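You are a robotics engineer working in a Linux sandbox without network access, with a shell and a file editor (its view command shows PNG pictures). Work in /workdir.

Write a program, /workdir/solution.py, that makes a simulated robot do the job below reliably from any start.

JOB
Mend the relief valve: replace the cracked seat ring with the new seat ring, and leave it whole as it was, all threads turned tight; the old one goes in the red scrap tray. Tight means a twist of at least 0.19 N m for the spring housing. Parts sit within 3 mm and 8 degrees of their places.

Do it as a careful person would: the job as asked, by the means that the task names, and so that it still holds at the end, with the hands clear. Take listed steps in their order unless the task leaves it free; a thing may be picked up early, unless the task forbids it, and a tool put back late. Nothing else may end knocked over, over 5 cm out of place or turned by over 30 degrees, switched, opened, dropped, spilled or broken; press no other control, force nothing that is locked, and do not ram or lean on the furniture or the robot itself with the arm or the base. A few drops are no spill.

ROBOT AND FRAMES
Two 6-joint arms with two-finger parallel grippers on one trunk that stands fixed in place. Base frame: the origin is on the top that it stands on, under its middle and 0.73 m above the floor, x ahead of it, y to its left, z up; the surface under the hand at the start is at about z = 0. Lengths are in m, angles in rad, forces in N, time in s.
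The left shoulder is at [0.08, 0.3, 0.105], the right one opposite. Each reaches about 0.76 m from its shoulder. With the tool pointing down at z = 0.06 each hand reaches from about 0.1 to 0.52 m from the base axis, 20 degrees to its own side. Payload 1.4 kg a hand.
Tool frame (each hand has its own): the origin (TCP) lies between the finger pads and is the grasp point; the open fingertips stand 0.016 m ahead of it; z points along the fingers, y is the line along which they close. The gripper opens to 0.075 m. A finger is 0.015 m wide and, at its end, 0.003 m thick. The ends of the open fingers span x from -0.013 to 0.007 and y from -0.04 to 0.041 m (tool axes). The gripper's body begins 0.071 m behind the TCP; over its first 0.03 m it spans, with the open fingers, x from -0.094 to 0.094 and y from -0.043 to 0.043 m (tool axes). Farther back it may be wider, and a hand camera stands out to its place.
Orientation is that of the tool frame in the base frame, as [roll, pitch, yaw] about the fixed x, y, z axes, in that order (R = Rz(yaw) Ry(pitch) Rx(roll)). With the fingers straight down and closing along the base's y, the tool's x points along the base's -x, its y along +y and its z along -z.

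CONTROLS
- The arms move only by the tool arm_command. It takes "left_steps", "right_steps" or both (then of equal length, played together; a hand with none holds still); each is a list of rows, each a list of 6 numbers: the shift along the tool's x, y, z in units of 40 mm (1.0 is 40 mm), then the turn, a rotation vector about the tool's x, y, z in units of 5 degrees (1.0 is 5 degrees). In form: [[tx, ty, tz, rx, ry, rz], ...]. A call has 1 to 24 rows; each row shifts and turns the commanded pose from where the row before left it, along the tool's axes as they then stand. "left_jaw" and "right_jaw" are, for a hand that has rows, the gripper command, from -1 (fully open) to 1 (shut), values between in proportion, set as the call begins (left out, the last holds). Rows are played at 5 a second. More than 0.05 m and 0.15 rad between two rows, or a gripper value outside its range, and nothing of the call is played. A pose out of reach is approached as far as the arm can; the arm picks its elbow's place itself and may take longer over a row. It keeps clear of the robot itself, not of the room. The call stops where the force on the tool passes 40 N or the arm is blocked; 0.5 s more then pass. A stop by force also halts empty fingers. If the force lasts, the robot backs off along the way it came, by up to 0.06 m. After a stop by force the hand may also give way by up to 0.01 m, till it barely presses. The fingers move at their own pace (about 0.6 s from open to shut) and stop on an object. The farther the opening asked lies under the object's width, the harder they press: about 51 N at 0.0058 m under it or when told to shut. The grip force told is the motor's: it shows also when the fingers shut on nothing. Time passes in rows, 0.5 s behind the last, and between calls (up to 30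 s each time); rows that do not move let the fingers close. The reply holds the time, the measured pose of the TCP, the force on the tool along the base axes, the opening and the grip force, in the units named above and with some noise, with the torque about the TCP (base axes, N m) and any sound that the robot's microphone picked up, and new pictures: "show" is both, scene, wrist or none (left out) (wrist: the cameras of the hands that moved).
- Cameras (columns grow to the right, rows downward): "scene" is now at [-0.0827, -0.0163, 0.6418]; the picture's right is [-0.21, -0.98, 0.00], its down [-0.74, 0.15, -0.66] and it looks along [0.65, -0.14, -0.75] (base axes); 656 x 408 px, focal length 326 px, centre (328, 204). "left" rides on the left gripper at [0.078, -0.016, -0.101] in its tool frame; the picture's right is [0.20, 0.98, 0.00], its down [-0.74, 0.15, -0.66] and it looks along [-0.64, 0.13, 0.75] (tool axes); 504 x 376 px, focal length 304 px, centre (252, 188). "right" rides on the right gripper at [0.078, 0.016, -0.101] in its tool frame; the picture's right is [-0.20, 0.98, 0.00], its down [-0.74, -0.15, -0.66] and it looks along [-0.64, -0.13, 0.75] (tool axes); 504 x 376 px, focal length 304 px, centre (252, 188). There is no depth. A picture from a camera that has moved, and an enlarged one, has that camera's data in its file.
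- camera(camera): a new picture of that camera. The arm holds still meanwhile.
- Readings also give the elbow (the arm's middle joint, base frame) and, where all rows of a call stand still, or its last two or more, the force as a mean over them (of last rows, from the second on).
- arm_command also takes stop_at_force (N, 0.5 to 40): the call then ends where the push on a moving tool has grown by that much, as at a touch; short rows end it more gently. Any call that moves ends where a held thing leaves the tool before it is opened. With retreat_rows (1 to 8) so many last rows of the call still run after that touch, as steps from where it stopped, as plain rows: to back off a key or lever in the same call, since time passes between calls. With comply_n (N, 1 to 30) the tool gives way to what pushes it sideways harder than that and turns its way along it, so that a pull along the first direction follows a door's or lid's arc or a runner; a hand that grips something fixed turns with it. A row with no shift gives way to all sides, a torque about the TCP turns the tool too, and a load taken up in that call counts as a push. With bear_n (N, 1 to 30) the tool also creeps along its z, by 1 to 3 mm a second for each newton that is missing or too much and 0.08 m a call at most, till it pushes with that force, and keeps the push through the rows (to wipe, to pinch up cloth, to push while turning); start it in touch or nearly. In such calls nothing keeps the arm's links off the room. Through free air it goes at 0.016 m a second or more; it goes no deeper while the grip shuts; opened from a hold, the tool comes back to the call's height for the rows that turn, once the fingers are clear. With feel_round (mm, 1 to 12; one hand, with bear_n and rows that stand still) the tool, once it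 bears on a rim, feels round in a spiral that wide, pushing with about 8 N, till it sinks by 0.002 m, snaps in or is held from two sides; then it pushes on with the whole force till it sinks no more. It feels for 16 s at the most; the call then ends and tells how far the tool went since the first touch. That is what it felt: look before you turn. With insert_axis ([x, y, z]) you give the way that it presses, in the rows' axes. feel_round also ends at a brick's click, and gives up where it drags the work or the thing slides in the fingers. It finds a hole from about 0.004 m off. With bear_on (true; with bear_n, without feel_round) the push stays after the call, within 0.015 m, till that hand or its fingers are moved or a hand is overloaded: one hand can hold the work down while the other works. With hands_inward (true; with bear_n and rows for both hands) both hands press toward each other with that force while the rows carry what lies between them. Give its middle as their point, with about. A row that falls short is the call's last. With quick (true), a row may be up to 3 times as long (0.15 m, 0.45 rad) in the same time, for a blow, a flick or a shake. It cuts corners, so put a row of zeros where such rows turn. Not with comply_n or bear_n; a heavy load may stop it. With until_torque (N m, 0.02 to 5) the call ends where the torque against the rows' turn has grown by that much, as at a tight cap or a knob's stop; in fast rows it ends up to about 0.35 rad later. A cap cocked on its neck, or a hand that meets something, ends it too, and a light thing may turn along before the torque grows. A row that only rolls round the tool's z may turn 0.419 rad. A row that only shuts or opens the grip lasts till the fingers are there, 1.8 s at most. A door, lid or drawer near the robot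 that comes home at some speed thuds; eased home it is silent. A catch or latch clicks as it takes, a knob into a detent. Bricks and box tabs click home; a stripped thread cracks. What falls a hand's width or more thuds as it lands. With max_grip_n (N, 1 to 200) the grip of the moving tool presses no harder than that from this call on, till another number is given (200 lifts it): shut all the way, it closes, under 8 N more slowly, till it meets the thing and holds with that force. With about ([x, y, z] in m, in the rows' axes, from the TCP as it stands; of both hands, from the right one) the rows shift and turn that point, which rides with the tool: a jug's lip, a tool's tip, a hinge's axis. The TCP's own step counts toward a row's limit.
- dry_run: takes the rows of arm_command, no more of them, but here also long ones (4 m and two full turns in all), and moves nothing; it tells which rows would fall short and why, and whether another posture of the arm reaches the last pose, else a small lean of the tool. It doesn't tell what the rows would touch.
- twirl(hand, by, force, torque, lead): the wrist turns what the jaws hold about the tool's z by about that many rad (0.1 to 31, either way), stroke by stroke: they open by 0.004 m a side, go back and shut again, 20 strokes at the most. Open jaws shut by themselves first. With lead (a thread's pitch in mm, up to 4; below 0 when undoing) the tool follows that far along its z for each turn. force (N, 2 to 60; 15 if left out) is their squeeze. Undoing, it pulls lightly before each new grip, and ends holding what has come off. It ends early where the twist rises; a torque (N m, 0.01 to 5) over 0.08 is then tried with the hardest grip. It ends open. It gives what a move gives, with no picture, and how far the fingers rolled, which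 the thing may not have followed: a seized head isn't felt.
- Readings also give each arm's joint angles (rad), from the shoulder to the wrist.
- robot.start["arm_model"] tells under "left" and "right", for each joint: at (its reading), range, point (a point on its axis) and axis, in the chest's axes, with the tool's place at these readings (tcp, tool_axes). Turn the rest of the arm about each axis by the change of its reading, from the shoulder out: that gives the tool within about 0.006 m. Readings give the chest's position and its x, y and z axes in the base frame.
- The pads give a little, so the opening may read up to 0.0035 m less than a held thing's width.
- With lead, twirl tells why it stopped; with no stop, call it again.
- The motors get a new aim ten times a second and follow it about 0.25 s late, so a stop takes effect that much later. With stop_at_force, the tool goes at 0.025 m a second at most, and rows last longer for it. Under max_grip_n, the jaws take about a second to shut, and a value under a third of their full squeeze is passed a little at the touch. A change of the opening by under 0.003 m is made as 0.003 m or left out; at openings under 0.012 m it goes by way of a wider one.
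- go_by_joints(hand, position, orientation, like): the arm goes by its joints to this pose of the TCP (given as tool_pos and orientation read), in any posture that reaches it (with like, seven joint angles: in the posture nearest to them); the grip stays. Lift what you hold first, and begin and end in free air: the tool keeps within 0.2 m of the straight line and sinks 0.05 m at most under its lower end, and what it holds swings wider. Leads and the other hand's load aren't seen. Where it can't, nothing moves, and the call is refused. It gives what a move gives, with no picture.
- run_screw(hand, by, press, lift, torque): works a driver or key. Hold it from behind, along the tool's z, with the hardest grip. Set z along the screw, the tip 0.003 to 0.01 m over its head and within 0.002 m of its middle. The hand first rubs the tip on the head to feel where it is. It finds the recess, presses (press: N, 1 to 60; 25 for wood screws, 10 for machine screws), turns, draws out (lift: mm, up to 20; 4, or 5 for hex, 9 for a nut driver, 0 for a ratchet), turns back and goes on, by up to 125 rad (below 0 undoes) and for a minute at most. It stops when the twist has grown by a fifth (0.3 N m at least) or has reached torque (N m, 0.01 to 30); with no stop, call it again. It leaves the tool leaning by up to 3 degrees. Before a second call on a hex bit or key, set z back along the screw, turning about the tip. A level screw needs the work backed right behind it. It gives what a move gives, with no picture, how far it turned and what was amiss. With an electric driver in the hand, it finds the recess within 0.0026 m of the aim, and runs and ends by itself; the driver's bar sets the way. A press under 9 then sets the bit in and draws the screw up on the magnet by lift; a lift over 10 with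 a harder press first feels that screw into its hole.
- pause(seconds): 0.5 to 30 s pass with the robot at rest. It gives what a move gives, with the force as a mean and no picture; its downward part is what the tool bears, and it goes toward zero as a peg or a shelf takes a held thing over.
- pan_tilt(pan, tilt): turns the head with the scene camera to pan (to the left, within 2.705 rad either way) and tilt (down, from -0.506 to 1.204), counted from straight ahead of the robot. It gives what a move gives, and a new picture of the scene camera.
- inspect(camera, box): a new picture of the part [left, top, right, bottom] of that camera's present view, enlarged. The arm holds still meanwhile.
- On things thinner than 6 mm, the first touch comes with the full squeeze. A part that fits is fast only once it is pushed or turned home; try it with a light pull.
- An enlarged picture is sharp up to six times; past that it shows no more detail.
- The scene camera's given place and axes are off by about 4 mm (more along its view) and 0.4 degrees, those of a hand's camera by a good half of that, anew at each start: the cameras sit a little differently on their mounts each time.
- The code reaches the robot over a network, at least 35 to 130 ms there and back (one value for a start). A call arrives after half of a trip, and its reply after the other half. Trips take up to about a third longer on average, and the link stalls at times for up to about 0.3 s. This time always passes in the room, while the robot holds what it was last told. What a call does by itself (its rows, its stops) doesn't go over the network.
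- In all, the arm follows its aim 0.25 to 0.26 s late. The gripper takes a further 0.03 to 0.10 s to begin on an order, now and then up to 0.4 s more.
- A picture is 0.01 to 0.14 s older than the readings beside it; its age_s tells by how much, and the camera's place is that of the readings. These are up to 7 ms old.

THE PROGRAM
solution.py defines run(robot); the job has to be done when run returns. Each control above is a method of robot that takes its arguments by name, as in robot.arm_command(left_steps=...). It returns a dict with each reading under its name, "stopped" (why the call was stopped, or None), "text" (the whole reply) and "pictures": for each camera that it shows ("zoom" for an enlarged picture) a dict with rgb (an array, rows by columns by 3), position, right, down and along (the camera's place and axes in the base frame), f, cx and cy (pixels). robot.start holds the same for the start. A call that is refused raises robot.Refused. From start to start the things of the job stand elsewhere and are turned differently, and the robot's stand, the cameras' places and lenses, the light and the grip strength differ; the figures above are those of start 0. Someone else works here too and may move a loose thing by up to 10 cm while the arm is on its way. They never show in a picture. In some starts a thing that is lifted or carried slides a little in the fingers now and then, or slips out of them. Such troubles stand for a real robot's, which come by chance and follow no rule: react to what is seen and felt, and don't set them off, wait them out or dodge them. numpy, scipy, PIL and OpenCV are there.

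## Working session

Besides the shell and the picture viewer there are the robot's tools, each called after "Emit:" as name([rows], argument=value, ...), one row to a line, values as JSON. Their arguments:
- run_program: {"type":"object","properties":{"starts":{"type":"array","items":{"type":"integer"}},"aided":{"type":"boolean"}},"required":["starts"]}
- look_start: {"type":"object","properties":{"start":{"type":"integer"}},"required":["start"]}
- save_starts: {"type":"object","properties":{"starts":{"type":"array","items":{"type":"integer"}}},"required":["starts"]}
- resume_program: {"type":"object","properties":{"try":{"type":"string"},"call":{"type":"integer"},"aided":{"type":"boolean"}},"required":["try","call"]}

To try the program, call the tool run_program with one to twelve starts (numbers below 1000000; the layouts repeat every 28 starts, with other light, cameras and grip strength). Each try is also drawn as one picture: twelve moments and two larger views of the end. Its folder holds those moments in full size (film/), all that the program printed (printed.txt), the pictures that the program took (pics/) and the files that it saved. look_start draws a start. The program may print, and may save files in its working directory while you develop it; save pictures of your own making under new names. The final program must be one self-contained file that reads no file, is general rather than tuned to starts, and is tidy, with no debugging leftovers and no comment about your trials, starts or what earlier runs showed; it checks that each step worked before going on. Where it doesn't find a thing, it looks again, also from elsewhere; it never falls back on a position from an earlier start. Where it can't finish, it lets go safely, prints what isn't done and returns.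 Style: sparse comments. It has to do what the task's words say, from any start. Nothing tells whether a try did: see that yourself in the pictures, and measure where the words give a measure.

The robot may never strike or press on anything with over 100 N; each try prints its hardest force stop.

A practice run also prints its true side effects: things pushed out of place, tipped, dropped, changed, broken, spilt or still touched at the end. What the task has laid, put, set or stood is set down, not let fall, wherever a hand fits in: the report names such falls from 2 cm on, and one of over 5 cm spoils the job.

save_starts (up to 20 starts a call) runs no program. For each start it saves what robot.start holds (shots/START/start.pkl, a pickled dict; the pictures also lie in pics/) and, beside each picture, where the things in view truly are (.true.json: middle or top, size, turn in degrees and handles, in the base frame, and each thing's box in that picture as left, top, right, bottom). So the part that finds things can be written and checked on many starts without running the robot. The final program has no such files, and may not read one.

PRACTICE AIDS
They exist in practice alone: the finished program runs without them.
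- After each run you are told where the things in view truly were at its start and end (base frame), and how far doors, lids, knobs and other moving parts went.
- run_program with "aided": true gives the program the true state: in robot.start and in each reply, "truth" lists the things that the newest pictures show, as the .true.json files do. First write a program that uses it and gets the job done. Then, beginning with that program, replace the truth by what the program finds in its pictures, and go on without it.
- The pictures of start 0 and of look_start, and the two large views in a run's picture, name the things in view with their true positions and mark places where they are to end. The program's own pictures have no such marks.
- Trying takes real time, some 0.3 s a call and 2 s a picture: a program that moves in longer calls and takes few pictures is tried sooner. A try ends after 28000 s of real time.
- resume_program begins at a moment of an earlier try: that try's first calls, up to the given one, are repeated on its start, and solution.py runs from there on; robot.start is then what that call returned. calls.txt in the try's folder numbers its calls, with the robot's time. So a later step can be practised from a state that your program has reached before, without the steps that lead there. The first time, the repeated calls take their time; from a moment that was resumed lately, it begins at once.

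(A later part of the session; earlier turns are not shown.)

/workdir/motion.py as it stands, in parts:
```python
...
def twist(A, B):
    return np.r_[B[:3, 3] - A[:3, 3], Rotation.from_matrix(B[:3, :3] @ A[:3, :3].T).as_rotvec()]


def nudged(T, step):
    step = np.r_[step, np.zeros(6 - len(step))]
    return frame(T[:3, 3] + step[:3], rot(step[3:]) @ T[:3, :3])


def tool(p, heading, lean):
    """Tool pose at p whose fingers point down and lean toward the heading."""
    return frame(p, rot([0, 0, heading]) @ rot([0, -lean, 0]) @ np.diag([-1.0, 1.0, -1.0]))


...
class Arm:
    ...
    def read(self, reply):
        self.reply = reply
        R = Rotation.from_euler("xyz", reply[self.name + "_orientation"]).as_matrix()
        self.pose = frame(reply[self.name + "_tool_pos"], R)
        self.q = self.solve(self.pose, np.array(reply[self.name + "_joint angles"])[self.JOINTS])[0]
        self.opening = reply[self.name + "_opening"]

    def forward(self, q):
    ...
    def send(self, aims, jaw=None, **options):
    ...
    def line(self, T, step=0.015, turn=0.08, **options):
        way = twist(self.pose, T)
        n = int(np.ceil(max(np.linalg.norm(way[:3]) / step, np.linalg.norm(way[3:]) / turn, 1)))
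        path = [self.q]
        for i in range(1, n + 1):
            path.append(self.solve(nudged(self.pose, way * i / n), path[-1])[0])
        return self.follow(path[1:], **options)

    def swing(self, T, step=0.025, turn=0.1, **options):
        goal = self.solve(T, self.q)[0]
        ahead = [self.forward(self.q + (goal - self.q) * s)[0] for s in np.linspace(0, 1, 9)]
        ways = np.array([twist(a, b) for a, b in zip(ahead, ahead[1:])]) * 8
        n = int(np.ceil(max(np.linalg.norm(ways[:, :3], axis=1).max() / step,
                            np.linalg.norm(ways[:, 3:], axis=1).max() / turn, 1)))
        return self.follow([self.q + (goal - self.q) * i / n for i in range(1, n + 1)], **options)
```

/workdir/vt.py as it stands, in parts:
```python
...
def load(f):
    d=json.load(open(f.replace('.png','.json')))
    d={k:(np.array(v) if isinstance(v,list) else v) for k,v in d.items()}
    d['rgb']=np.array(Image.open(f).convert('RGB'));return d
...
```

Emit:
run_program(starts=[0,1,2,3], aided=true)

```text
start 0: the program ran to its end; ended at 105 s after 124 calls; force stops 0; side effects: none; picture: runs/012_start0/film.png
truly, at the start (base frame, m): spring housing middle [0.33, -0.02, 0.097], turned -90.0 degrees; scrap top [0.259, -0.209, 0.004], turned -99.0 degrees; small parts board middle [0.34, 0.2, 0.015], turned -90.0 degrees; red scrap tray middle [0.259, -0.209, 0.018], turned -99.0 degrees; hex key set middle [0.54, 0.4, 0.014], turned -80.0 degrees; spring clamp middle [0.369, 0.5, 0.012], turned -20.0 degrees; ear defenders middle [0.42, -0.51, 0.041], turned -78.0 degrees; relief valve leaflet middle [0.572, -0.092, 0.133], turned -87.0 degrees
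truly, at the end (base frame, m): new seat ring middle [0.396, -0.013, 0.006], turned -110.0 degrees; spring housing middle [0.33, -0.02, 0.097], turned -90.0 degrees; scrap top [0.259, -0.209, 0.004], turned -99.0 degrees; small parts board middle [0.34, 0.2, 0.015], turned -90.0 degrees; red scrap tray middle [0.259, -0.209, 0.018], turned -99.0 degrees; ear defenders middle [0.42, -0.51, 0.041], turned -78.0 degrees; spring clamp middle [0.369, 0.5, 0.012], turned -20.0 degrees; hex key set middle [0.54, 0.4, 0.014], turned -80.0 degrees; relief valve leaflet middle [0.572, -0.092, 0.133], turned -87.0 degrees
  8.64 -4.62 -0.73] sag [ 1.14 -2.23  3.16 -3.96 -0.01  0.69] drag [1.76 9.57 5.17 7.97 6.23 3.6 ]
    fix [-0.36  0.89  2.08  0.54 -2.97  2.82] sag [ 3.01 -1.5  -0.2  -1.02  1.18  0.72] drag [-0.09  9.62  7.71  5.06  5.05  3.63]
right 4 swing [ 2.54 -0.16  1.8   8.79 -3.84 -2.62] None
    fix [-0.86 -1.06 -0.2  -1.3   5.85  2.4 ] sag [-6.42 -2.24 -4.7  -1.61 -6.52 -4.92] drag [0.31 9.81 7.89 5.06 5.39 3.88]
    fix [-0.76 -0.26 -0.7  -3.22  3.86 -0.78] sag [-6.   -1.73 -4.7  -0.   -6.44 -4.15] drag [0.29 9.71 7.89 6.62 5.39 3.83]
right 5 swing [-2.26 -2.22  0.28 -6.86  5.97  1.31] None
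    fix [ 0.64  0.38  0.18  1.66 -4.86 -2.44] sag [-6.52 -5.53 -2.48  7.55 -3.3  -5.26] drag [ 0.3  10.69  9.24  6.89  6.05  3.86]
    fix [ 0.34  0.08 -0.12 -0.8  -1.55  1.3 ] sag [-6.32 -5.31 -2.62  7.23 -2.89 -5.89] drag [ 0.51 10.54  9.14  7.21  6.35  3.24]
right 6 swing [-1.26  3.16  1.78 -1.2  -6.92 -1.08] None
    fix [  1.34   2.76   3.28  17.65 -10.71   5.05] sag [ 5.09  0.83 -6.46 12.06  5.84  2.79] drag [ 0.97 10.75  9.29  0.49  6.7   3.57]
    fix [ 0.54  2.76  0.88 15.42 -5.45 -0.2 ] sag [ 5.64 -1.21 -5.08  7.01  5.84  3.8 ] drag [ 1.   12.79  9.22  4.58  6.7   2.56]
right 7 swing [ 4.77  0.16 -2.86  2.55  1.2   3.44] None
    fix [ -2.03   0.46   4.64   7.9  -13.4    2.21] sag [ -5.15   1.13  -1.62  -8.69  -3.98 -10.23] drag [ 5.    5.05 10.55  5.2  10.21  3.11]
    fix [-0.03  0.16 -0.26 -2.79  4.31  0.08] sag [-5.29  3.23 -3.41 -6.83 -4.52 -9.96] drag [ 4.86  3.55 12.33  7.04  9.67  3.37]
right 8 swing [ -1.12  -0.43  -0.73 -16.25   7.62  -7.22] None
    fix [-3.62 -0.03 -0.73  4.74  3.47  2.15] sag [ 1.21  7.08 -6.66  8.18  6.06  4.01] drag [ 5.13  3.66 12.41  7.65  7.8   3.98]
    fix [-1.02 -0.63  2.57  6.94 -8.65  0.24] sag [ 2.47  2.17 -6.83  7.77  6.91  4.55] drag [ 5.2   8.43 12.24  8.05  7.18  4.01]
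right 9 swing [3.99 1.44 0.6  9.15 9.48 4.35] None
    fix [-2.61 -0.56 -0.9  -6.6  -2.5   1.35] sag [ -5.28  13.12 -20.76  12.56  -5.11  -5.59] drag [ 1.14  8.88 12.8   8.25  3.04  1.44]
    fix [-2.31 -0.76 -1.1  -4.57 -0.42 -1.9 ] sag [ -3.35   9.35 -13.74  10.8   -3.13  -3.35] drag [ 2.79 12.44 19.42  9.91  4.67  3.36]
right 10 swing [ -0.66   1.24   1.6    8.56 -14.17  -0.76] None
    fix [-0.06  1.44  1.6   2.46 -0.33 -1.39] sag [  4.97  -0.14 -10.77   1.01   3.55   4.55] drag [ 3.17 12.85 19.51 10.33  4.96  3.73]
    fix [ -2.06  -1.36  -5.   -11.8    9.37   1.36] sag [ 6.4  -0.12 -2.09 -0.09  3.55  4.85] drag [ 3.25 12.88 12.05  9.39  4.96  3.74]

start 1: the program ran to its end; ended at 48 s after 36 calls; force stops 0; side effects: none; picture: runs/012_start1/film.png
truly, at the start (base frame, m): new seat ring middle [0.235, 0.106, 0.006], turned 126.0 degrees; spring housing middle [0.33, 0.18, 0.097], turned -90.0 degrees; scrap top [0.329, -0.14, 0.004], turned -97.0 degrees; ear defenders middle [0.42, -0.31, 0.041], turned -78.0 degrees; small parts board middle [0.34, 0.4, 0.015], turned -90.0 degrees; red scrap tray middle [0.329, -0.14, 0.018], turned -97.0 degrees; relief valve leaflet middle [0.56, 0.105, 0.133], turned -101.0 degrees; hex key set middle [0.54, 0.6, 0.014], turned -80.0 degrees; spring clamp middle [0.369, 0.7, 0.012], turned -20.0 degrees
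truly, at the end (base frame, m): new seat ring middle [0.235, 0.106, 0.006], turned 126.0 degrees; spring housing middle [0.33, 0.18, 0.097], turned -90.0 degrees; scrap top [0.329, -0.14, 0.004], turned -97.0 degrees; ear defenders middle [0.42, -0.31, 0.041], turned -78.0 degrees; small parts board middle [0.34, 0.4, 0.015], turned -90.0 degrees; red scrap tray middle [0.329, -0.14, 0.018], turned -97.0 degrees; hex key set middle [0.54, 0.6, 0.014], turned -80.0 degrees; relief valve leaflet middle [0.56, 0.105, 0.133], turned -101.0 degrees
.09  1.91] sag [10.48  4.6  -0.34 -1.12  6.97 11.39] drag [3.74 7.44 9.02 9.64 5.53 5.57]
left 3 swing [ 0.65 -0.61 -0.02 -4.68 -5.4  -3.53] None
    fix [ 0.45  0.39  0.18 -5.24 -4.67  1.04] sag [ 6.32  0.61  4.   -8.84 -1.05  6.5 ] drag [ 3.94  7.62 10.24 11.33  5.89  5.78]
    fix [ 0.35  0.39  0.68  3.05 -4.    3.22] sag [ 6.84 -0.2   3.6  -9.34  1.03  7.87] drag [ 3.91  7.67  9.98 11.66  5.75  5.7 ]
skip 4 0.28027015652566933
left 5 swing [-0.66  2.05  1.48  4.59  0.14  1.59] None
    fix [-0.16 -0.35  0.38  0.34  2.44  0.29] sag [ 5.49 -1.11 -2.34  1.82  3.13  7.84] drag [ 3.56  6.06 10.24 12.13  5.91  5.14]
    fix [ 1.64  0.35  0.38 -0.81 -1.55  0.91] sag [ 3.63 -0.56 -3.46  0.7   3.11  6.12] drag [ 2.15  6.47 10.31 12.06  5.94  3.83]
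left 6 swing [-1.51  0.63 -0.52 -9.31 -3.93 -8.53] None
    fix [ 2.59  0.83  0.58  0.43 -9.74  7.38] sag [-6.89 -7.87  5.1  -3.38 -7.13 -8.23] drag [2.59 6.28 9.17 7.04 6.35 4.39]
    fix [ 0.39  0.83 -1.22  0.7   5.37  5.35] sag [-8.21 -7.87  5.45 -3.66 -6.71 -6.96] drag [2.67 6.28 8.9  7.26 6.76 5.65]
skip 7 0.47692060652269785
skip 8 0.08702287163328304
left 9 swing [ 3.72 -2.59  1.1   4.21 -6.26  3.4 ] None
    fix [-0.38  0.61 -0.6   6.02  4.98 -0.32] sag [ -1.64   7.44 -11.02  -2.52   3.81   1.77] drag [4.39 6.92 9.57 7.18 7.21 6.  ]
    fix [-0.48  0.31 -0.6  -0.12  1.15  3.64] sag [-1.93  6.67 -9.33 -3.11  3.87  3.24] drag [4.34 6.87 9.46 6.6  7.21 4.54]
skip 10 0.2802701922228379
skip 0 -1.0
right 1 swing [  2.83   2.48  -0.79   1.51   0.67 -16.06] None
    fix [-2.27 -0.52  0.61  1.04 -0.2  13.27] sag [ 0.01  3.91 -6.81  0.34  3.05  5.13] drag [3.24 8.25 9.16 9.99 4.33 2.26]
    fix [-0.27 -0.32  1.71  2.37 -1.9   4.71] sag [-0.08  2.16 -7.36  1.06  2.18  3.53] drag [3.16 9.99 8.61 9.95 5.01 3.51]
skip 2 -1.0
skip 3 -1.0
skip 4 -1.0
skip 5 -1.0
skip 6 -1.0
right 7 swing [-1.81 -1.54 -3.26 -3.4  -1.93  4.91] None
    fix [-0.71  1.96  2.74  4.93 -1.44  3.12] sag [ 3.21 -3.75  4.94 -6.58  2.82  0.53] drag [ 3.3  10.25  9.12 10.24  4.69  3.64]
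    fix [ 1.19  0.86  2.14  7.55 -2.89 -0.88] sag [ 2.07 -4.31  3.38 -8.44  2.16  0.45] drag [ 3.24  9.72 10.56  8.4   5.19  3.57]
right 8 swing [-0.29 -0.36 -3.73 -5.44  6.66 -0.22] None
    fix [-0.79 -0.06  3.57  5.48 -2.49  1.32] sag [  1.9   -8.06  16.14 -12.8   -0.88   0.71] drag [3.25 8.9  1.5  3.39 5.32 3.58]
    fix [ 0.51 -0.96  2.17  1.94 -4.71 -2.67] sag [  1.54  -8.77  13.69 -11.24   0.89   0.71] drag [2.89 8.31 3.5  4.66 5.22 3.58]
skip 9 -1.0
skip 10 -1.0

start 2: the program ran to its end; ended at 107 s after 124 calls; force stops 0; side effects: none; picture: runs/012_start2/film.png
truly, at the start (base frame, m): new seat ring middle [0.237, -0.038, 0.006], turned -57.0 degrees; spring housing middle [0.33, -0.02, 0.097], turned -90.0 degrees; scrap top [0.356, -0.222, 0.004], turned -104.0 degrees; red scrap tray middle [0.356, -0.222, 0.018], turned -104.0 degrees; small parts board middle [0.34, 0.2, 0.015], turned -90.0 degrees; hex key set middle [0.54, 0.4, 0.014], turned -80.0 degrees; spring clamp middle [0.369, 0.5, 0.012], turned -20.0 degrees; ear defenders middle [0.42, -0.51, 0.041], turned -78.0 degrees; relief valve leaflet middle [0.592, -0.131, 0.133], turned -91.0 degrees; air silencer middle [0.35, 0.705, 0.044], turned -90.0 degrees; wheel valve middle [0.261, 0.713, 0.045], turned -98.0 degrees
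truly, at the end (base frame, m): new seat ring middle [0.237, -0.038, 0.006], turned -57.0 degrees; spring housing middle [0.33, -0.02, 0.097], turned -90.0 degrees; scrap top [0.356, -0.222, 0.004], turned -104.0 degrees; red scrap tray middle [0.356, -0.222, 0.018], turned -104.0 degrees; small parts board middle [0.34, 0.2, 0.015], turned -90.0 degrees; spring clamp middle [0.369, 0.5, 0.012], turned -20.0 degrees; ear defenders middle [0.42, -0.51, 0.041], turned -78.0 degrees; hex key set middle [0.54, 0.4, 0.014], turned -80.0 degrees; relief valve leaflet middle [0.592, -0.131, 0.133], turned -91.0 degrees
.34] None
    fix [-0.06  0.4  -2.22 -6.3   3.26 -6.47] sag [ 2.29  5.63 -6.82  6.53  5.68  3.89] drag [ 2.77 11.94  9.01  6.26  8.38  3.41]
    fix [-0.16  0.5   3.18 14.1  -3.93  0.84] sag [ 1.72  0.51 -7.44  4.48  3.41  3.73] drag [ 2.74 11.68  8.39  6.16  8.24  3.3 ]
right 4 swing [-0.06 -0.66 -4.   -3.44  7.94  7.39] None
    fix [ 0.24  1.74  1.4   6.23 -6.51 -3.18] sag [ 0.52  0.8   4.11 -3.09 -1.02 -1.43] drag [ 3.19 10.43  6.91  8.33  9.55  3.48]
    fix [ 0.34  0.34  1.4   5.34 -3.1  -2.41] sag [ 0.17 -0.06  3.43 -3.66 -1.37 -0.37] drag [ 2.85 11.12  7.44  8.44  9.2   4.52]
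right 5 swing [ 0.14 -0.02  1.18  1.65 -4.86  2.55] None
    fix [-0.26  0.68 -0.32  2.54  3.61 -3.46] sag [ 0.33 -2.14  2.48 -3.63 -2.45 -0.47] drag [ 2.84 10.61  7.47  8.44  7.57  4.49]
    fix [-0.66 -0.12  2.78 -1.79 -1.68  0.28] sag [ 0.33 -2.14 -3.35  1.69 -1.49  0.16] drag [ 2.84 10.61  1.69  3.17  6.91  5.12]
right 6 swing [ 0.84 -0.04  0.48 -1.91 -4.84 -2.53] None
    fix [ 0.24 -0.04  0.48 -1.72 -2.85  0.47] sag [ 1.25 -1.32 -8.18  4.62  5.66  2.16] drag [ 2.9  10.64  1.9   3.3   7.22  5.2 ]
    fix [ 0.34 -0.14  0.38 -1.72 -2.85  0.47] sag [ 1.47 -1.04 -8.91  5.13  6.98  2.16] drag [ 2.92 10.66  1.95  3.33  7.31  5.2 ]
right 7 swing [-0.43  2.07 -5.86 -2.48  6.06  8.44] None
    fix [-0.33  0.37  1.24  7.38 -2.42 -0.9 ] sag [  4.59   0.61   5.96 -10.16   2.18   2.52] drag [2.17 6.78 5.88 7.33 8.53 5.21]
    fix [ 0.17 -0.73  1.24  1.86 -2.39 -1.42] sag [ 4.59 -0.61  5.21 -9.2   1.99  1.94] drag [2.17 7.77 5.75 7.16 8.56 4.63]
right 8 swing [-0.13 -1.13  2.27 -0.94  7.69 -3.33] None
    fix [-0.33 -0.83 -0.43  0.25  1.7  -2.26] sag [-2.53  4.16 -4.92  2.26 -4.11  1.84] drag [ 2.48  7.95 10.56 12.27  8.81  4.63]
    fix [ 0.47  0.17  0.17  1.4  -5.75  2.26] sag [-2.12  2.75 -3.39  2.26 -3.18  0.5 ] drag [ 2.45  9.33 12.08 12.27  8.75  3.37]
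right 9 swing [ 0.29  0.24 -1.3   6.3  10.87  2.11] None
    fix [-1.61 -0.16  2.7   1.97 -9.46  2.62] sag [-4.84 -0.28 -0.9   0.83 -8.7  -3.28] drag [-1.27  9.15 13.1  12.31  0.43  3.53]
    fix [-1.61  0.14  2.4   1.97 -9.46  2.62] sag [-2.63 -5.05  0.02  0.83 -6.55 -2.15] drag [ 0.52 13.7  13.74 12.31  2.19  4.61]
right 10 swing [ 0.54  0.34 -1.7  -4.86 -5.03 -1.98] None
    fix [ 0.14 -0.26  3.2  -1.99 -7.81 -0.96] sag [ 2.72 -5.   -0.29 -1.12  6.2   0.88] drag [ 0.77 13.22 13.67 12.36  2.79  4.75]
    fix [ 0.74  0.54 -1.3  -4.46 -0.29  3.57] sag [ 3.2  -3.13 -0.42 -1.96  7.13 -0.71] drag [ 0.8  11.98 13.79 11.6   2.84  4.65]

start 3: the program ran to its end; ended at 50 s after 36 calls; force stops 0; side effects: none; picture: runs/012_start3/film.png
truly, at the start (base frame, m): new seat ring middle [0.262, 0.027, 0.006], turned 68.0 degrees; spring housing middle [0.33, 0.18, 0.097], turned -90.0 degrees; scrap top [0.372, -0.132, 0.004], turned -67.0 degrees; ear defenders middle [0.42, -0.31, 0.041], turned -78.0 degrees; small parts board middle [0.34, 0.4, 0.015], turned -90.0 degrees; red scrap tray middle [0.372, -0.132, 0.018], turned -67.0 degrees; relief valve leaflet middle [0.604, 0.085, 0.133], turned -85.0 degrees; hex key set middle [0.54, 0.6, 0.014], turned -80.0 degrees; spring clamp middle [0.369, 0.7, 0.012], turned -20.0 degrees
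truly, at the end (base frame, m): new seat ring middle [0.262, 0.027, 0.006], turned 68.0 degrees; spring housing middle [0.33, 0.18, 0.097], turned -90.0 degrees; scrap top [0.372, -0.132, 0.004], turned -67.0 degrees; ear defenders middle [0.42, -0.31, 0.041], turned -78.0 degrees; small parts board middle [0.34, 0.4, 0.015], turned -90.0 degrees; red scrap tray middle [0.372, -0.132, 0.018], turned -67.0 degrees; hex key set middle [0.54, 0.6, 0.014], turned -80.0 degrees
.58  0.3  -2.63  0.77  1.43 -3.81] drag [ 2.59  9.02 11.44  8.17  6.5   2.97]
left 3 swing [-1.83 -1.58 -0.32 -7.53 -1.69 -4.43] None
    fix [ 1.77  0.12  0.98  0.72  2.35 -0.57] sag [-2.05 -3.18 -0.37  0.56 -5.95 -4.5 ] drag [1.7  3.8  5.63 5.91 6.8  1.82]
    fix [ 1.67 -0.68  1.08 -0.87  1.14  1.43] sag [-1.52 -0.35 -3.8   1.16 -5.95 -3.35] drag [1.28 6.07 8.38 6.4  6.8  0.9 ]
skip 4 0.2809091097879377
left 5 swing [ 0.69 -0.25 -0.92  6.33 -9.11 10.62] None
    fix [ 0.59  0.25  0.48 -2.87 -1.5   0.38] sag [ 3.17  1.22 -1.41  1.09  5.6  11.55] drag [1.45 6.12 8.13 6.4  7.71 1.49]
    fix [ 0.19  0.25  0.28  0.32  0.17 -3.88] sag [ 2.48  0.87 -1.41  0.66  5.3   8.68] drag [2.14 6.47 8.13 6.83 8.01 4.35]
left 6 swing [ 1.59  0.51  1.38 -5.2   0.12 -7.56] None
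    fix [  1.39  -0.49   2.48  -1.24 -14.87  -4.13] sag [-2.91  7.38 -5.81  8.37 -2.11 -6.77] drag [2.35 3.53 8.31 4.51 8.31 4.99]
    fix [ 0.29  0.31  0.78  0.99 -7.74 -1.14] sag [-3.15  5.71 -5.09  7.18 -1.68 -7.59] drag [2.11 4.85 8.27 5.44 8.28 5.04]
skip 7 0.47788240847574404
skip 8 0.08769949908407626
left 9 swing [  0.79  -0.24   1.1   -5.84 -11.63   6.98] None
    fix [-0.11 -0.44  0.8  -1.81 -7.94 -5.49] sag [-2.55 -4.79 -0.75 -3.29 -0.59 -4.13] drag [0.65 7.6  9.5  5.89 8.56 6.02]
    fix [ 0.29 -0.14 -0.1  -3.18  1.41  0.24] sag [-3.34 -4.43 -0.94 -3.51 -2.06 -4.71] drag [0.05 7.35 9.36 5.91 8.29 6.6 ]
skip 10 0.28090914131630096
skip 0 -1.0
right 1 swing [  3.81   2.19  -1.69 -14.12  -6.8  -13.03] None
    fix [-1.29  0.59  1.21  6.91  6.15  8.8 ] sag [ -0.94  10.23 -10.64   5.26   8.01  -3.25] drag [ 4.62  9.31 10.85  9.71  0.24  6.78]
    fix [-2.29  1.89 -2.19  5.96  8.58  4.94] sag [  0.3   10.03 -10.64   5.26   4.14  -1.33] drag [ 3.38  9.5  10.85  9.71  3.35  4.88]
skip 2 -1.0
skip 3 -1.0
skip 4 -1.0
skip 5 -1.0
skip 6 -1.0
right 7 swing [-1.93 -1.42  2.34 11.75 -3.58  3.27] None
    fix [-0.03  1.48  1.44  2.16  1.8   3.28] sag [ 1.38 -4.31 -4.7  -1.46 -1.6  -1.23] drag [ 3.43 10.11 14.4  10.02  3.61  4.88]
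    fix [-0.03  0.48 -2.26  0.21  0.38 -4.76] sag [ 1.38 -3.63 -0.92 -5.92  0.43  1.39] drag [ 3.43 10.73 10.69  5.91  3.5   2.65]
right 8 swing [  0.49  -1.14  -4.03 -19.87   9.55  -2.94] None
    fix [-1.11 -1.54 -0.03  5.91 -1.73  3.59] sag [-0.75 -4.94 13.84 -2.85 -0.2  -0.37] drag [ 3.57 10.62 10.    5.98  3.48  2.57]
    fix [-0.51  1.36  3.87 12.37 -8.6   3.08] sag [ 1.16 -7.37 11.06 -5.23  0.45 -0.67] drag [ 3.11 12.95  7.32  8.27  2.85  2.86]
skip 9 -1.0
skip 10 -1.0
```

```bash
cd /workdir && cat > solution.py <<'E'
import sys,pickle
sys.path.insert(0,'/workdir')
from motion import *
def run(robot):
    a=Arm(robot,'right')
    a.swing(tool([0.3,-0.15,0.16],0.55,0.35))
    q0=a.aim_q.copy()
    log=[]
    def to(dq,n=1,tag=''):
        q1=a.aim_q.copy();q2=q0+dq
        a.send([a.forward(q1+(q2-q1)*(i+1)/n)[0] for i in range(n)]);a.aim_q=q2
        log.append((tag,a.reply['time'],q2-q0,a.q-q0))
    s=np.array([1,1,1,1,1,1.])
    for v in list(range(0,40,2))+list(range(40,-40,-2))+list(range(-40,1,2)): to(s*v*1e-3,tag='stair')
    for i in range(3):
        a.read(robot.pause(seconds=3));log.append(('pause',a.reply['time'],a.aim_q-q0,a.q-q0))
    for n in (1,3,8):
        for v in (20,-20,25,-25,30,-30,60,-60,150,-150,0): to(s*v*1e-3,n=max(n,3 if abs(v)>100 or v==0 else 2 if abs(v)>50 else 1)*(3 if abs(v)>100 else 1),tag='step%d'%n)
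    rng=np.random.default_rng(0)
    for i in range(40): to(rng.normal(size=6)*0.012,tag='rand')
    pickle.dump(log,open('log.pkl','wb'))
E
```

```text
(no output)
```

Emit:
run_program(starts=[0,2])

```text
start 0: the program crashed; ended at 76 s after 89 calls; force stops 0; side effects: none; picture: runs/013_start0/film.png
truly, at the start (base frame, m): spring housing middle [0.33, -0.02, 0.097], turned -90.0 degrees; scrap top [0.259, -0.209, 0.004], turned -99.0 degrees; small parts board middle [0.34, 0.2, 0.015], turned -90.0 degrees; red scrap tray middle [0.259, -0.209, 0.018], turned -99.0 degrees; hex key set middle [0.54, 0.4, 0.014], turned -80.0 degrees; spring clamp middle [0.369, 0.5, 0.012], turned -20.0 degrees; ear defenders middle [0.42, -0.51, 0.041], turned -78.0 degrees; relief valve leaflet middle [0.572, -0.092, 0.133], turned -87.0 degrees
truly, at the end (base frame, m): new seat ring middle [0.396, -0.013, 0.006], turned -110.0 degrees; spring housing middle [0.33, -0.02, 0.097], turned -90.0 degrees; scrap top [0.259, -0.209, 0.004], turned -99.0 degrees; small parts board middle [0.34, 0.2, 0.015], turned -90.0 degrees; red scrap tray middle [0.259, -0.209, 0.018], turned -99.0 degrees; hex key set middle [0.54, 0.4, 0.014], turned -80.0 degrees; spring clamp middle [0.369, 0.5, 0.012], turned -20.0 degrees; relief valve leaflet middle [0.572, -0.092, 0.133], turned -87.0 degrees; ear defenders middle [0.42, -0.51, 0.041], turned -78.0 degrees
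Traceback (most recent call last):
  File "solution.py", line 18, in run
    for v in (20,-20,25,-25,30,-30,60,-60,150,-150,0): to(s*v*1e-3,n=max(n,3 if abs(v)>100 or v==0 else 2 if abs(v)>50 else 1)*(3 if abs(v)>100 else 1),tag='step%d'%n)
                                                       ~~^^^^^^^^^^^^^^^^^^^^^^^^^^^^^^^^^^^^^^^^^^^^^^^^^^^^^^^^^^^^^^^^^^^^^^^^^^^^^^^^^^^^^^^^^^^^^^^^^^^^^^^^^^^^^^
  File "solution.py", line 11, in to
    a.send([a.forward(q1+(q2-q1)*(i+1)/n)[0] for i in range(n)]);a.aim_q=q2
    ~~~~~~^^^^^^^^^^^^^^^^^^^^^^^^^^^^^^^^^^^^^^^^^^^^^^^^^^^^^^
  File "/workdir/motion.py", line 96, in send
    self.read(self.robot.arm_command(**{self.name + "_steps": rows}, **options))
              ~~~~~~~~~~~~~~~~~~~~~~^^^^^^^^^^^^^^^^^^^^^^^^^^^^^^^^^^^^^^^^^^^
Refused: row 1 steps farther than a row can; nothing moved

start 2: the program crashed; ended at 79 s after 89 calls; force stops 0; side effects: none; picture: runs/013_start2/film.png
truly, at the start (base frame, m): new seat ring middle [0.237, -0.038, 0.006], turned -57.0 degrees; spring housing middle [0.33, -0.02, 0.097], turned -90.0 degrees; scrap top [0.356, -0.222, 0.004], turned -104.0 degrees; red scrap tray middle [0.356, -0.222, 0.018], turned -104.0 degrees; small parts board middle [0.34, 0.2, 0.015], turned -90.0 degrees; hex key set middle [0.54, 0.4, 0.014], turned -80.0 degrees; spring clamp middle [0.369, 0.5, 0.012], turned -20.0 degrees; ear defenders middle [0.42, -0.51, 0.041], turned -78.0 degrees; relief valve leaflet middle [0.592, -0.131, 0.133], turned -91.0 degrees; air silencer middle [0.35, 0.705, 0.044], turned -90.0 degrees; wheel valve middle [0.261, 0.713, 0.045], turned -98.0 degrees
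truly, at the end (base frame, m): new seat ring middle [0.237, -0.038, 0.006], turned -57.0 degrees; spring housing middle [0.33, -0.02, 0.097], turned -90.0 degrees; scrap top [0.356, -0.222, 0.004], turned -104.0 degrees; small parts board middle [0.34, 0.2, 0.015], turned -90.0 degrees; red scrap tray middle [0.356, -0.222, 0.018], turned -104.0 degrees; hex key set middle [0.54, 0.4, 0.014], turned -80.0 degrees; spring clamp middle [0.369, 0.5, 0.012], turned -20.0 degrees; relief valve leaflet middle [0.592, -0.131, 0.133], turned -91.0 degrees; ear defenders middle [0.42, -0.51, 0.041], turned -78.0 degrees; air silencer middle [0.35, 0.705, 0.044], turned -90.0 degrees; wheel valve middle [0.261, 0.713, 0.045], turned -98.0 degrees
Traceback (most recent call last):
  File "solution.py", line 18, in run
    for v in (20,-20,25,-25,30,-30,60,-60,150,-150,0): to(s*v*1e-3,n=max(n,3 if abs(v)>100 or v==0 else 2 if abs(v)>50 else 1)*(3 if abs(v)>100 else 1),tag='step%d'%n)
                                                       ~~^^^^^^^^^^^^^^^^^^^^^^^^^^^^^^^^^^^^^^^^^^^^^^^^^^^^^^^^^^^^^^^^^^^^^^^^^^^^^^^^^^^^^^^^^^^^^^^^^^^^^^^^^^^^^^
  File "solution.py", line 11, in to
    a.send([a.forward(q1+(q2-q1)*(i+1)/n)[0] for i in range(n)]);a.aim_q=q2
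    ~~~~~~^^^^^^^^^^^^^^^^^^^^^^^^^^^^^^^^^^^^^^^^^^^^^^^^^^^^^^
  File "/workdir/motion.py", line 96, in send
    self.read(self.robot.arm_command(**{self.name + "_steps": rows}, **options))
              ~~~~~~~~~~~~~~~~~~~~~~^^^^^^^^^^^^^^^^^^^^^^^^^^^^^^^^^^^^^^^^^^^
Refused: row 1 steps farther than a row can; nothing moved
```

```bash
cd /workdir && cat > solution.py <<'E'
import sys,pickle
sys.path.insert(0,'/workdir')
from motion import *
def run(robot):
    a=Arm(robot,'right')
    a.swing(tool([0.3,-0.15,0.16],0.55,0.35))
    q0=a.aim_q.copy()
    log=[]
    def to(dq,n=1,tag=''):
        q1=a.aim_q.copy();q2=q0+dq
        n=max(n,int(np.abs(q2-q1).max()/0.035)+1)
        a.send([a.forward(q1+(q2-q1)*(i+1)/n)[0] for i in range(n)]);a.aim_q=q2
        log.append((tag,a.reply['time'],q2-q0,a.q-q0))
        pickle.dump(log,open('log.pkl','wb'))
    s=np.array([1,1,1,1,1,1.])
    for v in list(range(0,30,2))+list(range(30,-30,-2))+list(range(-30,1,2)): to(s*v*1e-3,tag='stair')
    for i in range(2):
        a.read(robot.pause(seconds=3));log.append(('pause',a.reply['time'],a.aim_q-q0,a.q-q0))
    for n in (1,4):
        for v in (15,-15,20,-20,30,-30,60,-60,120,-120,0): to(s*v*1e-3,n=n*(1+abs(v)//50),tag='step%d'%n)
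    rng=np.random.default_rng(0)
    for i in range(30): to(rng.normal(size=6)*0.012,tag='rand')
E
cat > plot.py <<'E'
import numpy as np,cv2
def panel(series,w=620,h=300,title='',lim=None):
    im=np.full((h,w,3),255,np.uint8)
    xs=np.concatenate([s[0] for s in series]);ys=np.concatenate([s[1] for s in series])
    x0,x1,y0,y1=xs.min(),xs.max(),ys.min(),ys.max()
    if lim: y0,y1=lim
    f=lambda x,y:(int(35+(x-x0)/(x1-x0+1e-9)*(w-45)),int(h-20-(y-y0)/(y1-y0+1e-9)*(h-35)))
    for y in np.linspace(y0,y1,7):
        cv2.line(im,f(x0,y),f(x1,y),(225,225,225));cv2.putText(im,'%.3g'%y,(0,f(x0,y)[1]+4),0,0.35,(0,0,0))
    for x in np.linspace(x0,x1,7): cv2.putText(im,'%.3g'%x,(f(x,y0)[0]-10,h-4),0,0.35,(0,0,0))
    cols=[(200,0,0),(0,0,220),(0,150,0),(0,150,200),(150,0,150),(0,0,0)]
    for k,s in enumerate(series):
        P=[f(x,y) for x,y in zip(s[0],s[1])]
        for i,p in enumerate(P):
            cv2.circle(im,p,2,cols[k%6],-1)
            if i and not(len(s)>2): cv2.line(im,P[i-1],p,cols[k%6],1,cv2.LINE_AA)
    cv2.putText(im,title,(45,12),0,0.45,(0,0,0));return im
def grid(ims,cols,out):
    ims=list(ims)
    while len(ims)%cols: ims.append(np.zeros_like(ims[0]))
    cv2.imwrite(out,np.vstack([np.hstack(ims[i:i+cols]) for i in range(0,len(ims),cols)]))
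E
```

```text
(no output)
```

Emit:
run_program(starts=[2])

```text
start 2: the program ran to its end; ended at 114 s after 116 calls; force stops 0; side effects: none; picture: runs/014_start2/film.png
truly, at the start (base frame, m): new seat ring middle [0.237, -0.038, 0.006], turned -57.0 degrees; spring housing middle [0.33, -0.02, 0.097], turned -90.0 degrees; scrap top [0.356, -0.222, 0.004], turned -104.0 degrees; red scrap tray middle [0.356, -0.222, 0.018], turned -104.0 degrees; small parts board middle [0.34, 0.2, 0.015], turned -90.0 degrees; hex key set middle [0.54, 0.4, 0.014], turned -80.0 degrees; spring clamp middle [0.369, 0.5, 0.012], turned -20.0 degrees; ear defenders middle [0.42, -0.51, 0.041], turned -78.0 degrees; relief valve leaflet middle [0.592, -0.131, 0.133], turned -91.0 degrees; air silencer middle [0.35, 0.705, 0.044], turned -90.0 degrees; wheel valve middle [0.261, 0.713, 0.045], turned -98.0 degrees
truly, at the end (base frame, m): new seat ring middle [0.237, -0.038, 0.006], turned -57.0 degrees; spring housing middle [0.33, -0.02, 0.097], turned -90.0 degrees; scrap top [0.356, -0.222, 0.004], turned -104.0 degrees; small parts board middle [0.34, 0.2, 0.015], turned -90.0 degrees; red scrap tray middle [0.356, -0.222, 0.018], turned -104.0 degrees; hex key set middle [0.54, 0.4, 0.014], turned -80.0 degrees; spring clamp middle [0.369, 0.5, 0.012], turned -20.0 degrees; relief valve leaflet middle [0.592, -0.131, 0.133], turned -91.0 degrees; ear defenders middle [0.42, -0.51, 0.041], turned -78.0 degrees; air silencer middle [0.35, 0.705, 0.044], turned -90.0 degrees; wheel valve middle [0.261, 0.713, 0.045], turned -98.0 degrees
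```

```bash
cd /workdir && python - <<'E'
import pickle,glob
from plot import *
L=pickle.load(open(sorted(glob.glob('runs/*_start2/log.pkl'))[-1],'rb'))
A=np.array([l[2] for l in L])*1e3;Q=np.array([l[3] for l in L])*1e3;n=np.arange(len(L))
grid([panel([(n,A[:,j]-Q[:,j]),(n,np.clip(np.r_[0,np.diff(Q[:,j])],-15,15),0)],w=900,title='joint %d lead(blue) dq(red)'%j,lim=(-21,21)) for j in range(6)],2,'tmp/m.png')
print([ (i,l[0]) for i,l in enumerate(L) if i==0 or l[0]!=L[i-1][0]])
E
```

```text
[(0, 'stair'), (61, 'pause'), (63, 'step1'), (74, 'step4'), (85, 'rand')]
```

View /workdir/tmp/m.png

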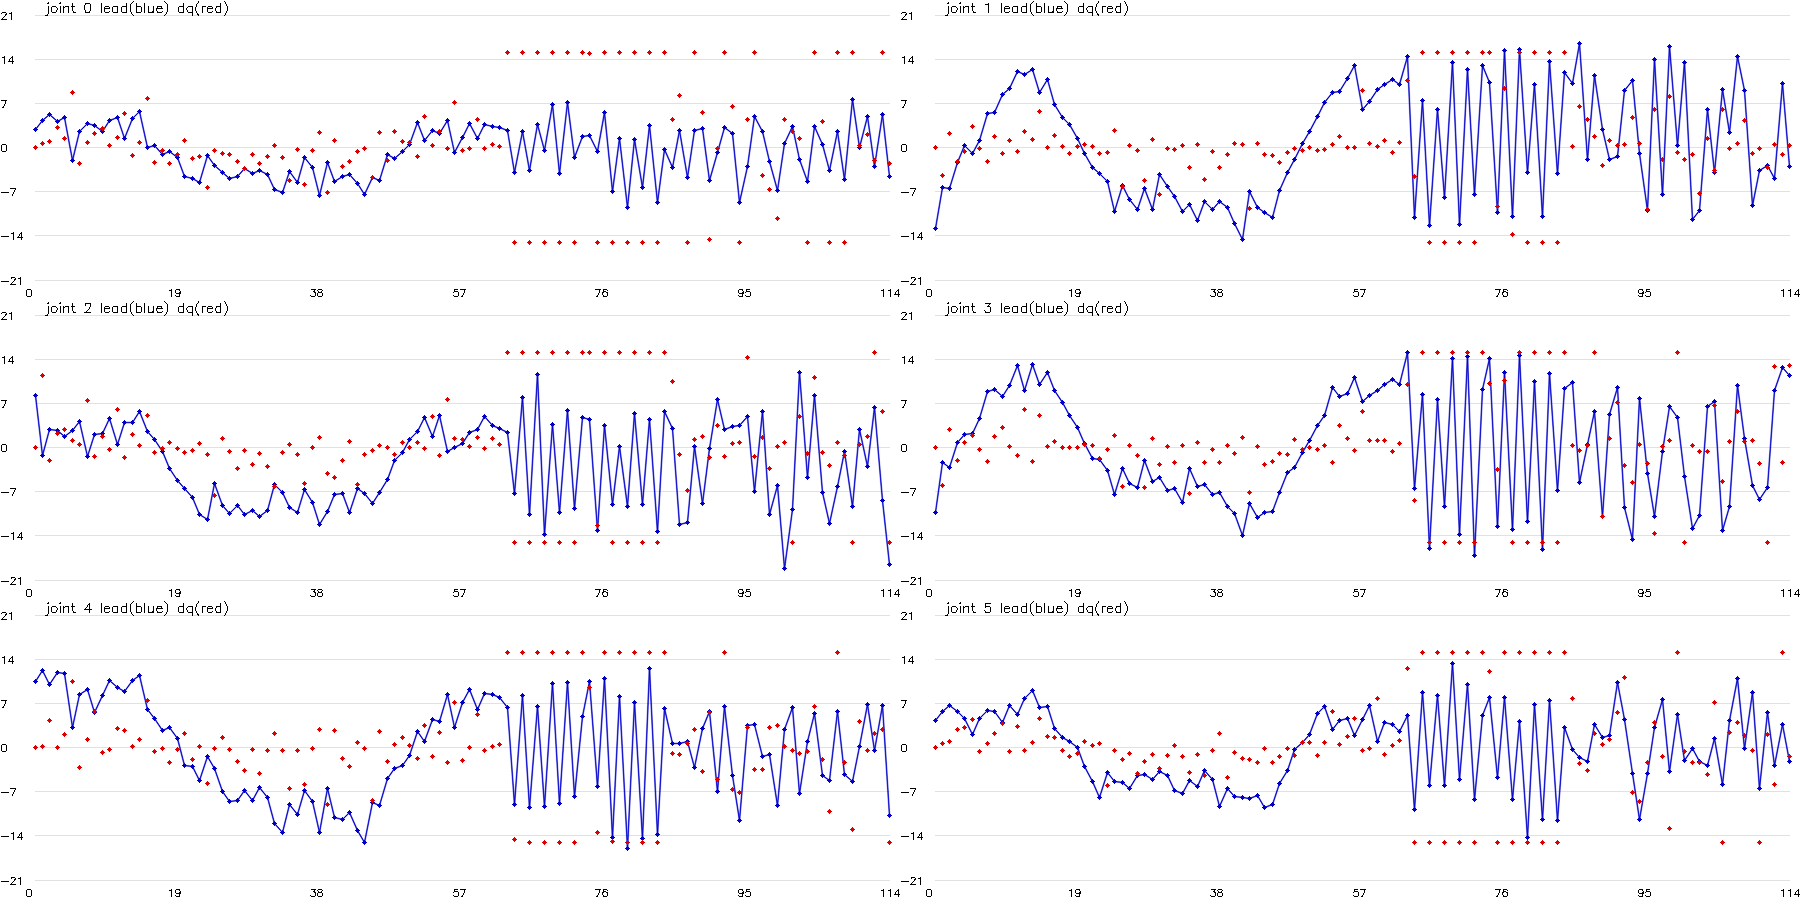

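```bash
cd /workdir && cat > solution.py <<'E'
import sys,pickle
sys.path.insert(0,'/workdir')
from motion import *
np.set_printoptions(precision=1,suppress=True,linewidth=170)
def run(robot):
    a=Arm(robot,'right')
    a.swing(tool([0.3,-0.15,0.16],0.55,0.35))
    q0=a.aim_q.copy();T0=a.aim.copy()
    f=open('log.txt','w')
    def show(tag):
        print(tag,'aim',twist(T0,a.aim)[:3]*1e3,'pose',twist(T0,a.pose)*1e3,'q',(np.array(a.reply['right_joint angles'])[a.JOINTS]-q0)*1e3,file=f,flush=True)
    for i in range(5):
        a.read(robot.pause(seconds=0.5));show('pause')
    for i in range(8):
        a.send([a.aim]);show('zero')
    for i in range(12):
        a.send([nudged(a.aim,[0.0001,0,0])]);show('tiny')
    for i in range(16):
        a.send([nudged(a.aim,[0.001,0,0])]);show('x+')
    for i in range(12):
        a.send([nudged(a.aim,[0.001,0,0])]*4);show('x+hold')
    for i in range(3):
        a.read(robot.pause(seconds=2));show('pause')
E
```

```text
(no output)
```

Emit:
run_program(starts=[2])

```text
start 2: the program ran to its end; ended at 60 s after 57 calls; force stops 0; side effects: none; picture: runs/015_start2/film.png
truly, at the start (base frame, m): new seat ring middle [0.237, -0.038, 0.006], turned -57.0 degrees; spring housing middle [0.33, -0.02, 0.097], turned -90.0 degrees; scrap top [0.356, -0.222, 0.004], turned -104.0 degrees; red scrap tray middle [0.356, -0.222, 0.018], turned -104.0 degrees; small parts board middle [0.34, 0.2, 0.015], turned -90.0 degrees; hex key set middle [0.54, 0.4, 0.014], turned -80.0 degrees; spring clamp middle [0.369, 0.5, 0.012], turned -20.0 degrees; ear defenders middle [0.42, -0.51, 0.041], turned -78.0 degrees; relief valve leaflet middle [0.592, -0.131, 0.133], turned -91.0 degrees; air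 silencer middle [0.35, 0.705, 0.044], turned -90.0 degrees; wheel valve middle [0.261, 0.713, 0.045], turned -98.0 degrees
truly, at the end (base frame, m): new seat ring middle [0.237, -0.038, 0.006], turned -57.0 degrees; spring housing middle [0.33, -0.02, 0.097], turned -90.0 degrees; scrap top [0.356, -0.222, 0.004], turned -104.0 degrees; small parts board middle [0.34, 0.2, 0.015], turned -90.0 degrees; red scrap tray middle [0.356, -0.222, 0.018], turned -104.0 degrees; hex key set middle [0.54, 0.4, 0.014], turned -80.0 degrees; spring clamp middle [0.369, 0.5, 0.012], turned -20.0 degrees; relief valve leaflet middle [0.592, -0.131, 0.133], turned -91.0 degrees; ear defenders middle [0.42, -0.51, 0.041], turned -78.0 degrees; air silencer middle [0.35, 0.705, 0.044], turned -90.0 degrees; wheel valve middle [0.261, 0.713, 0.045], turned -98.0 degrees
```

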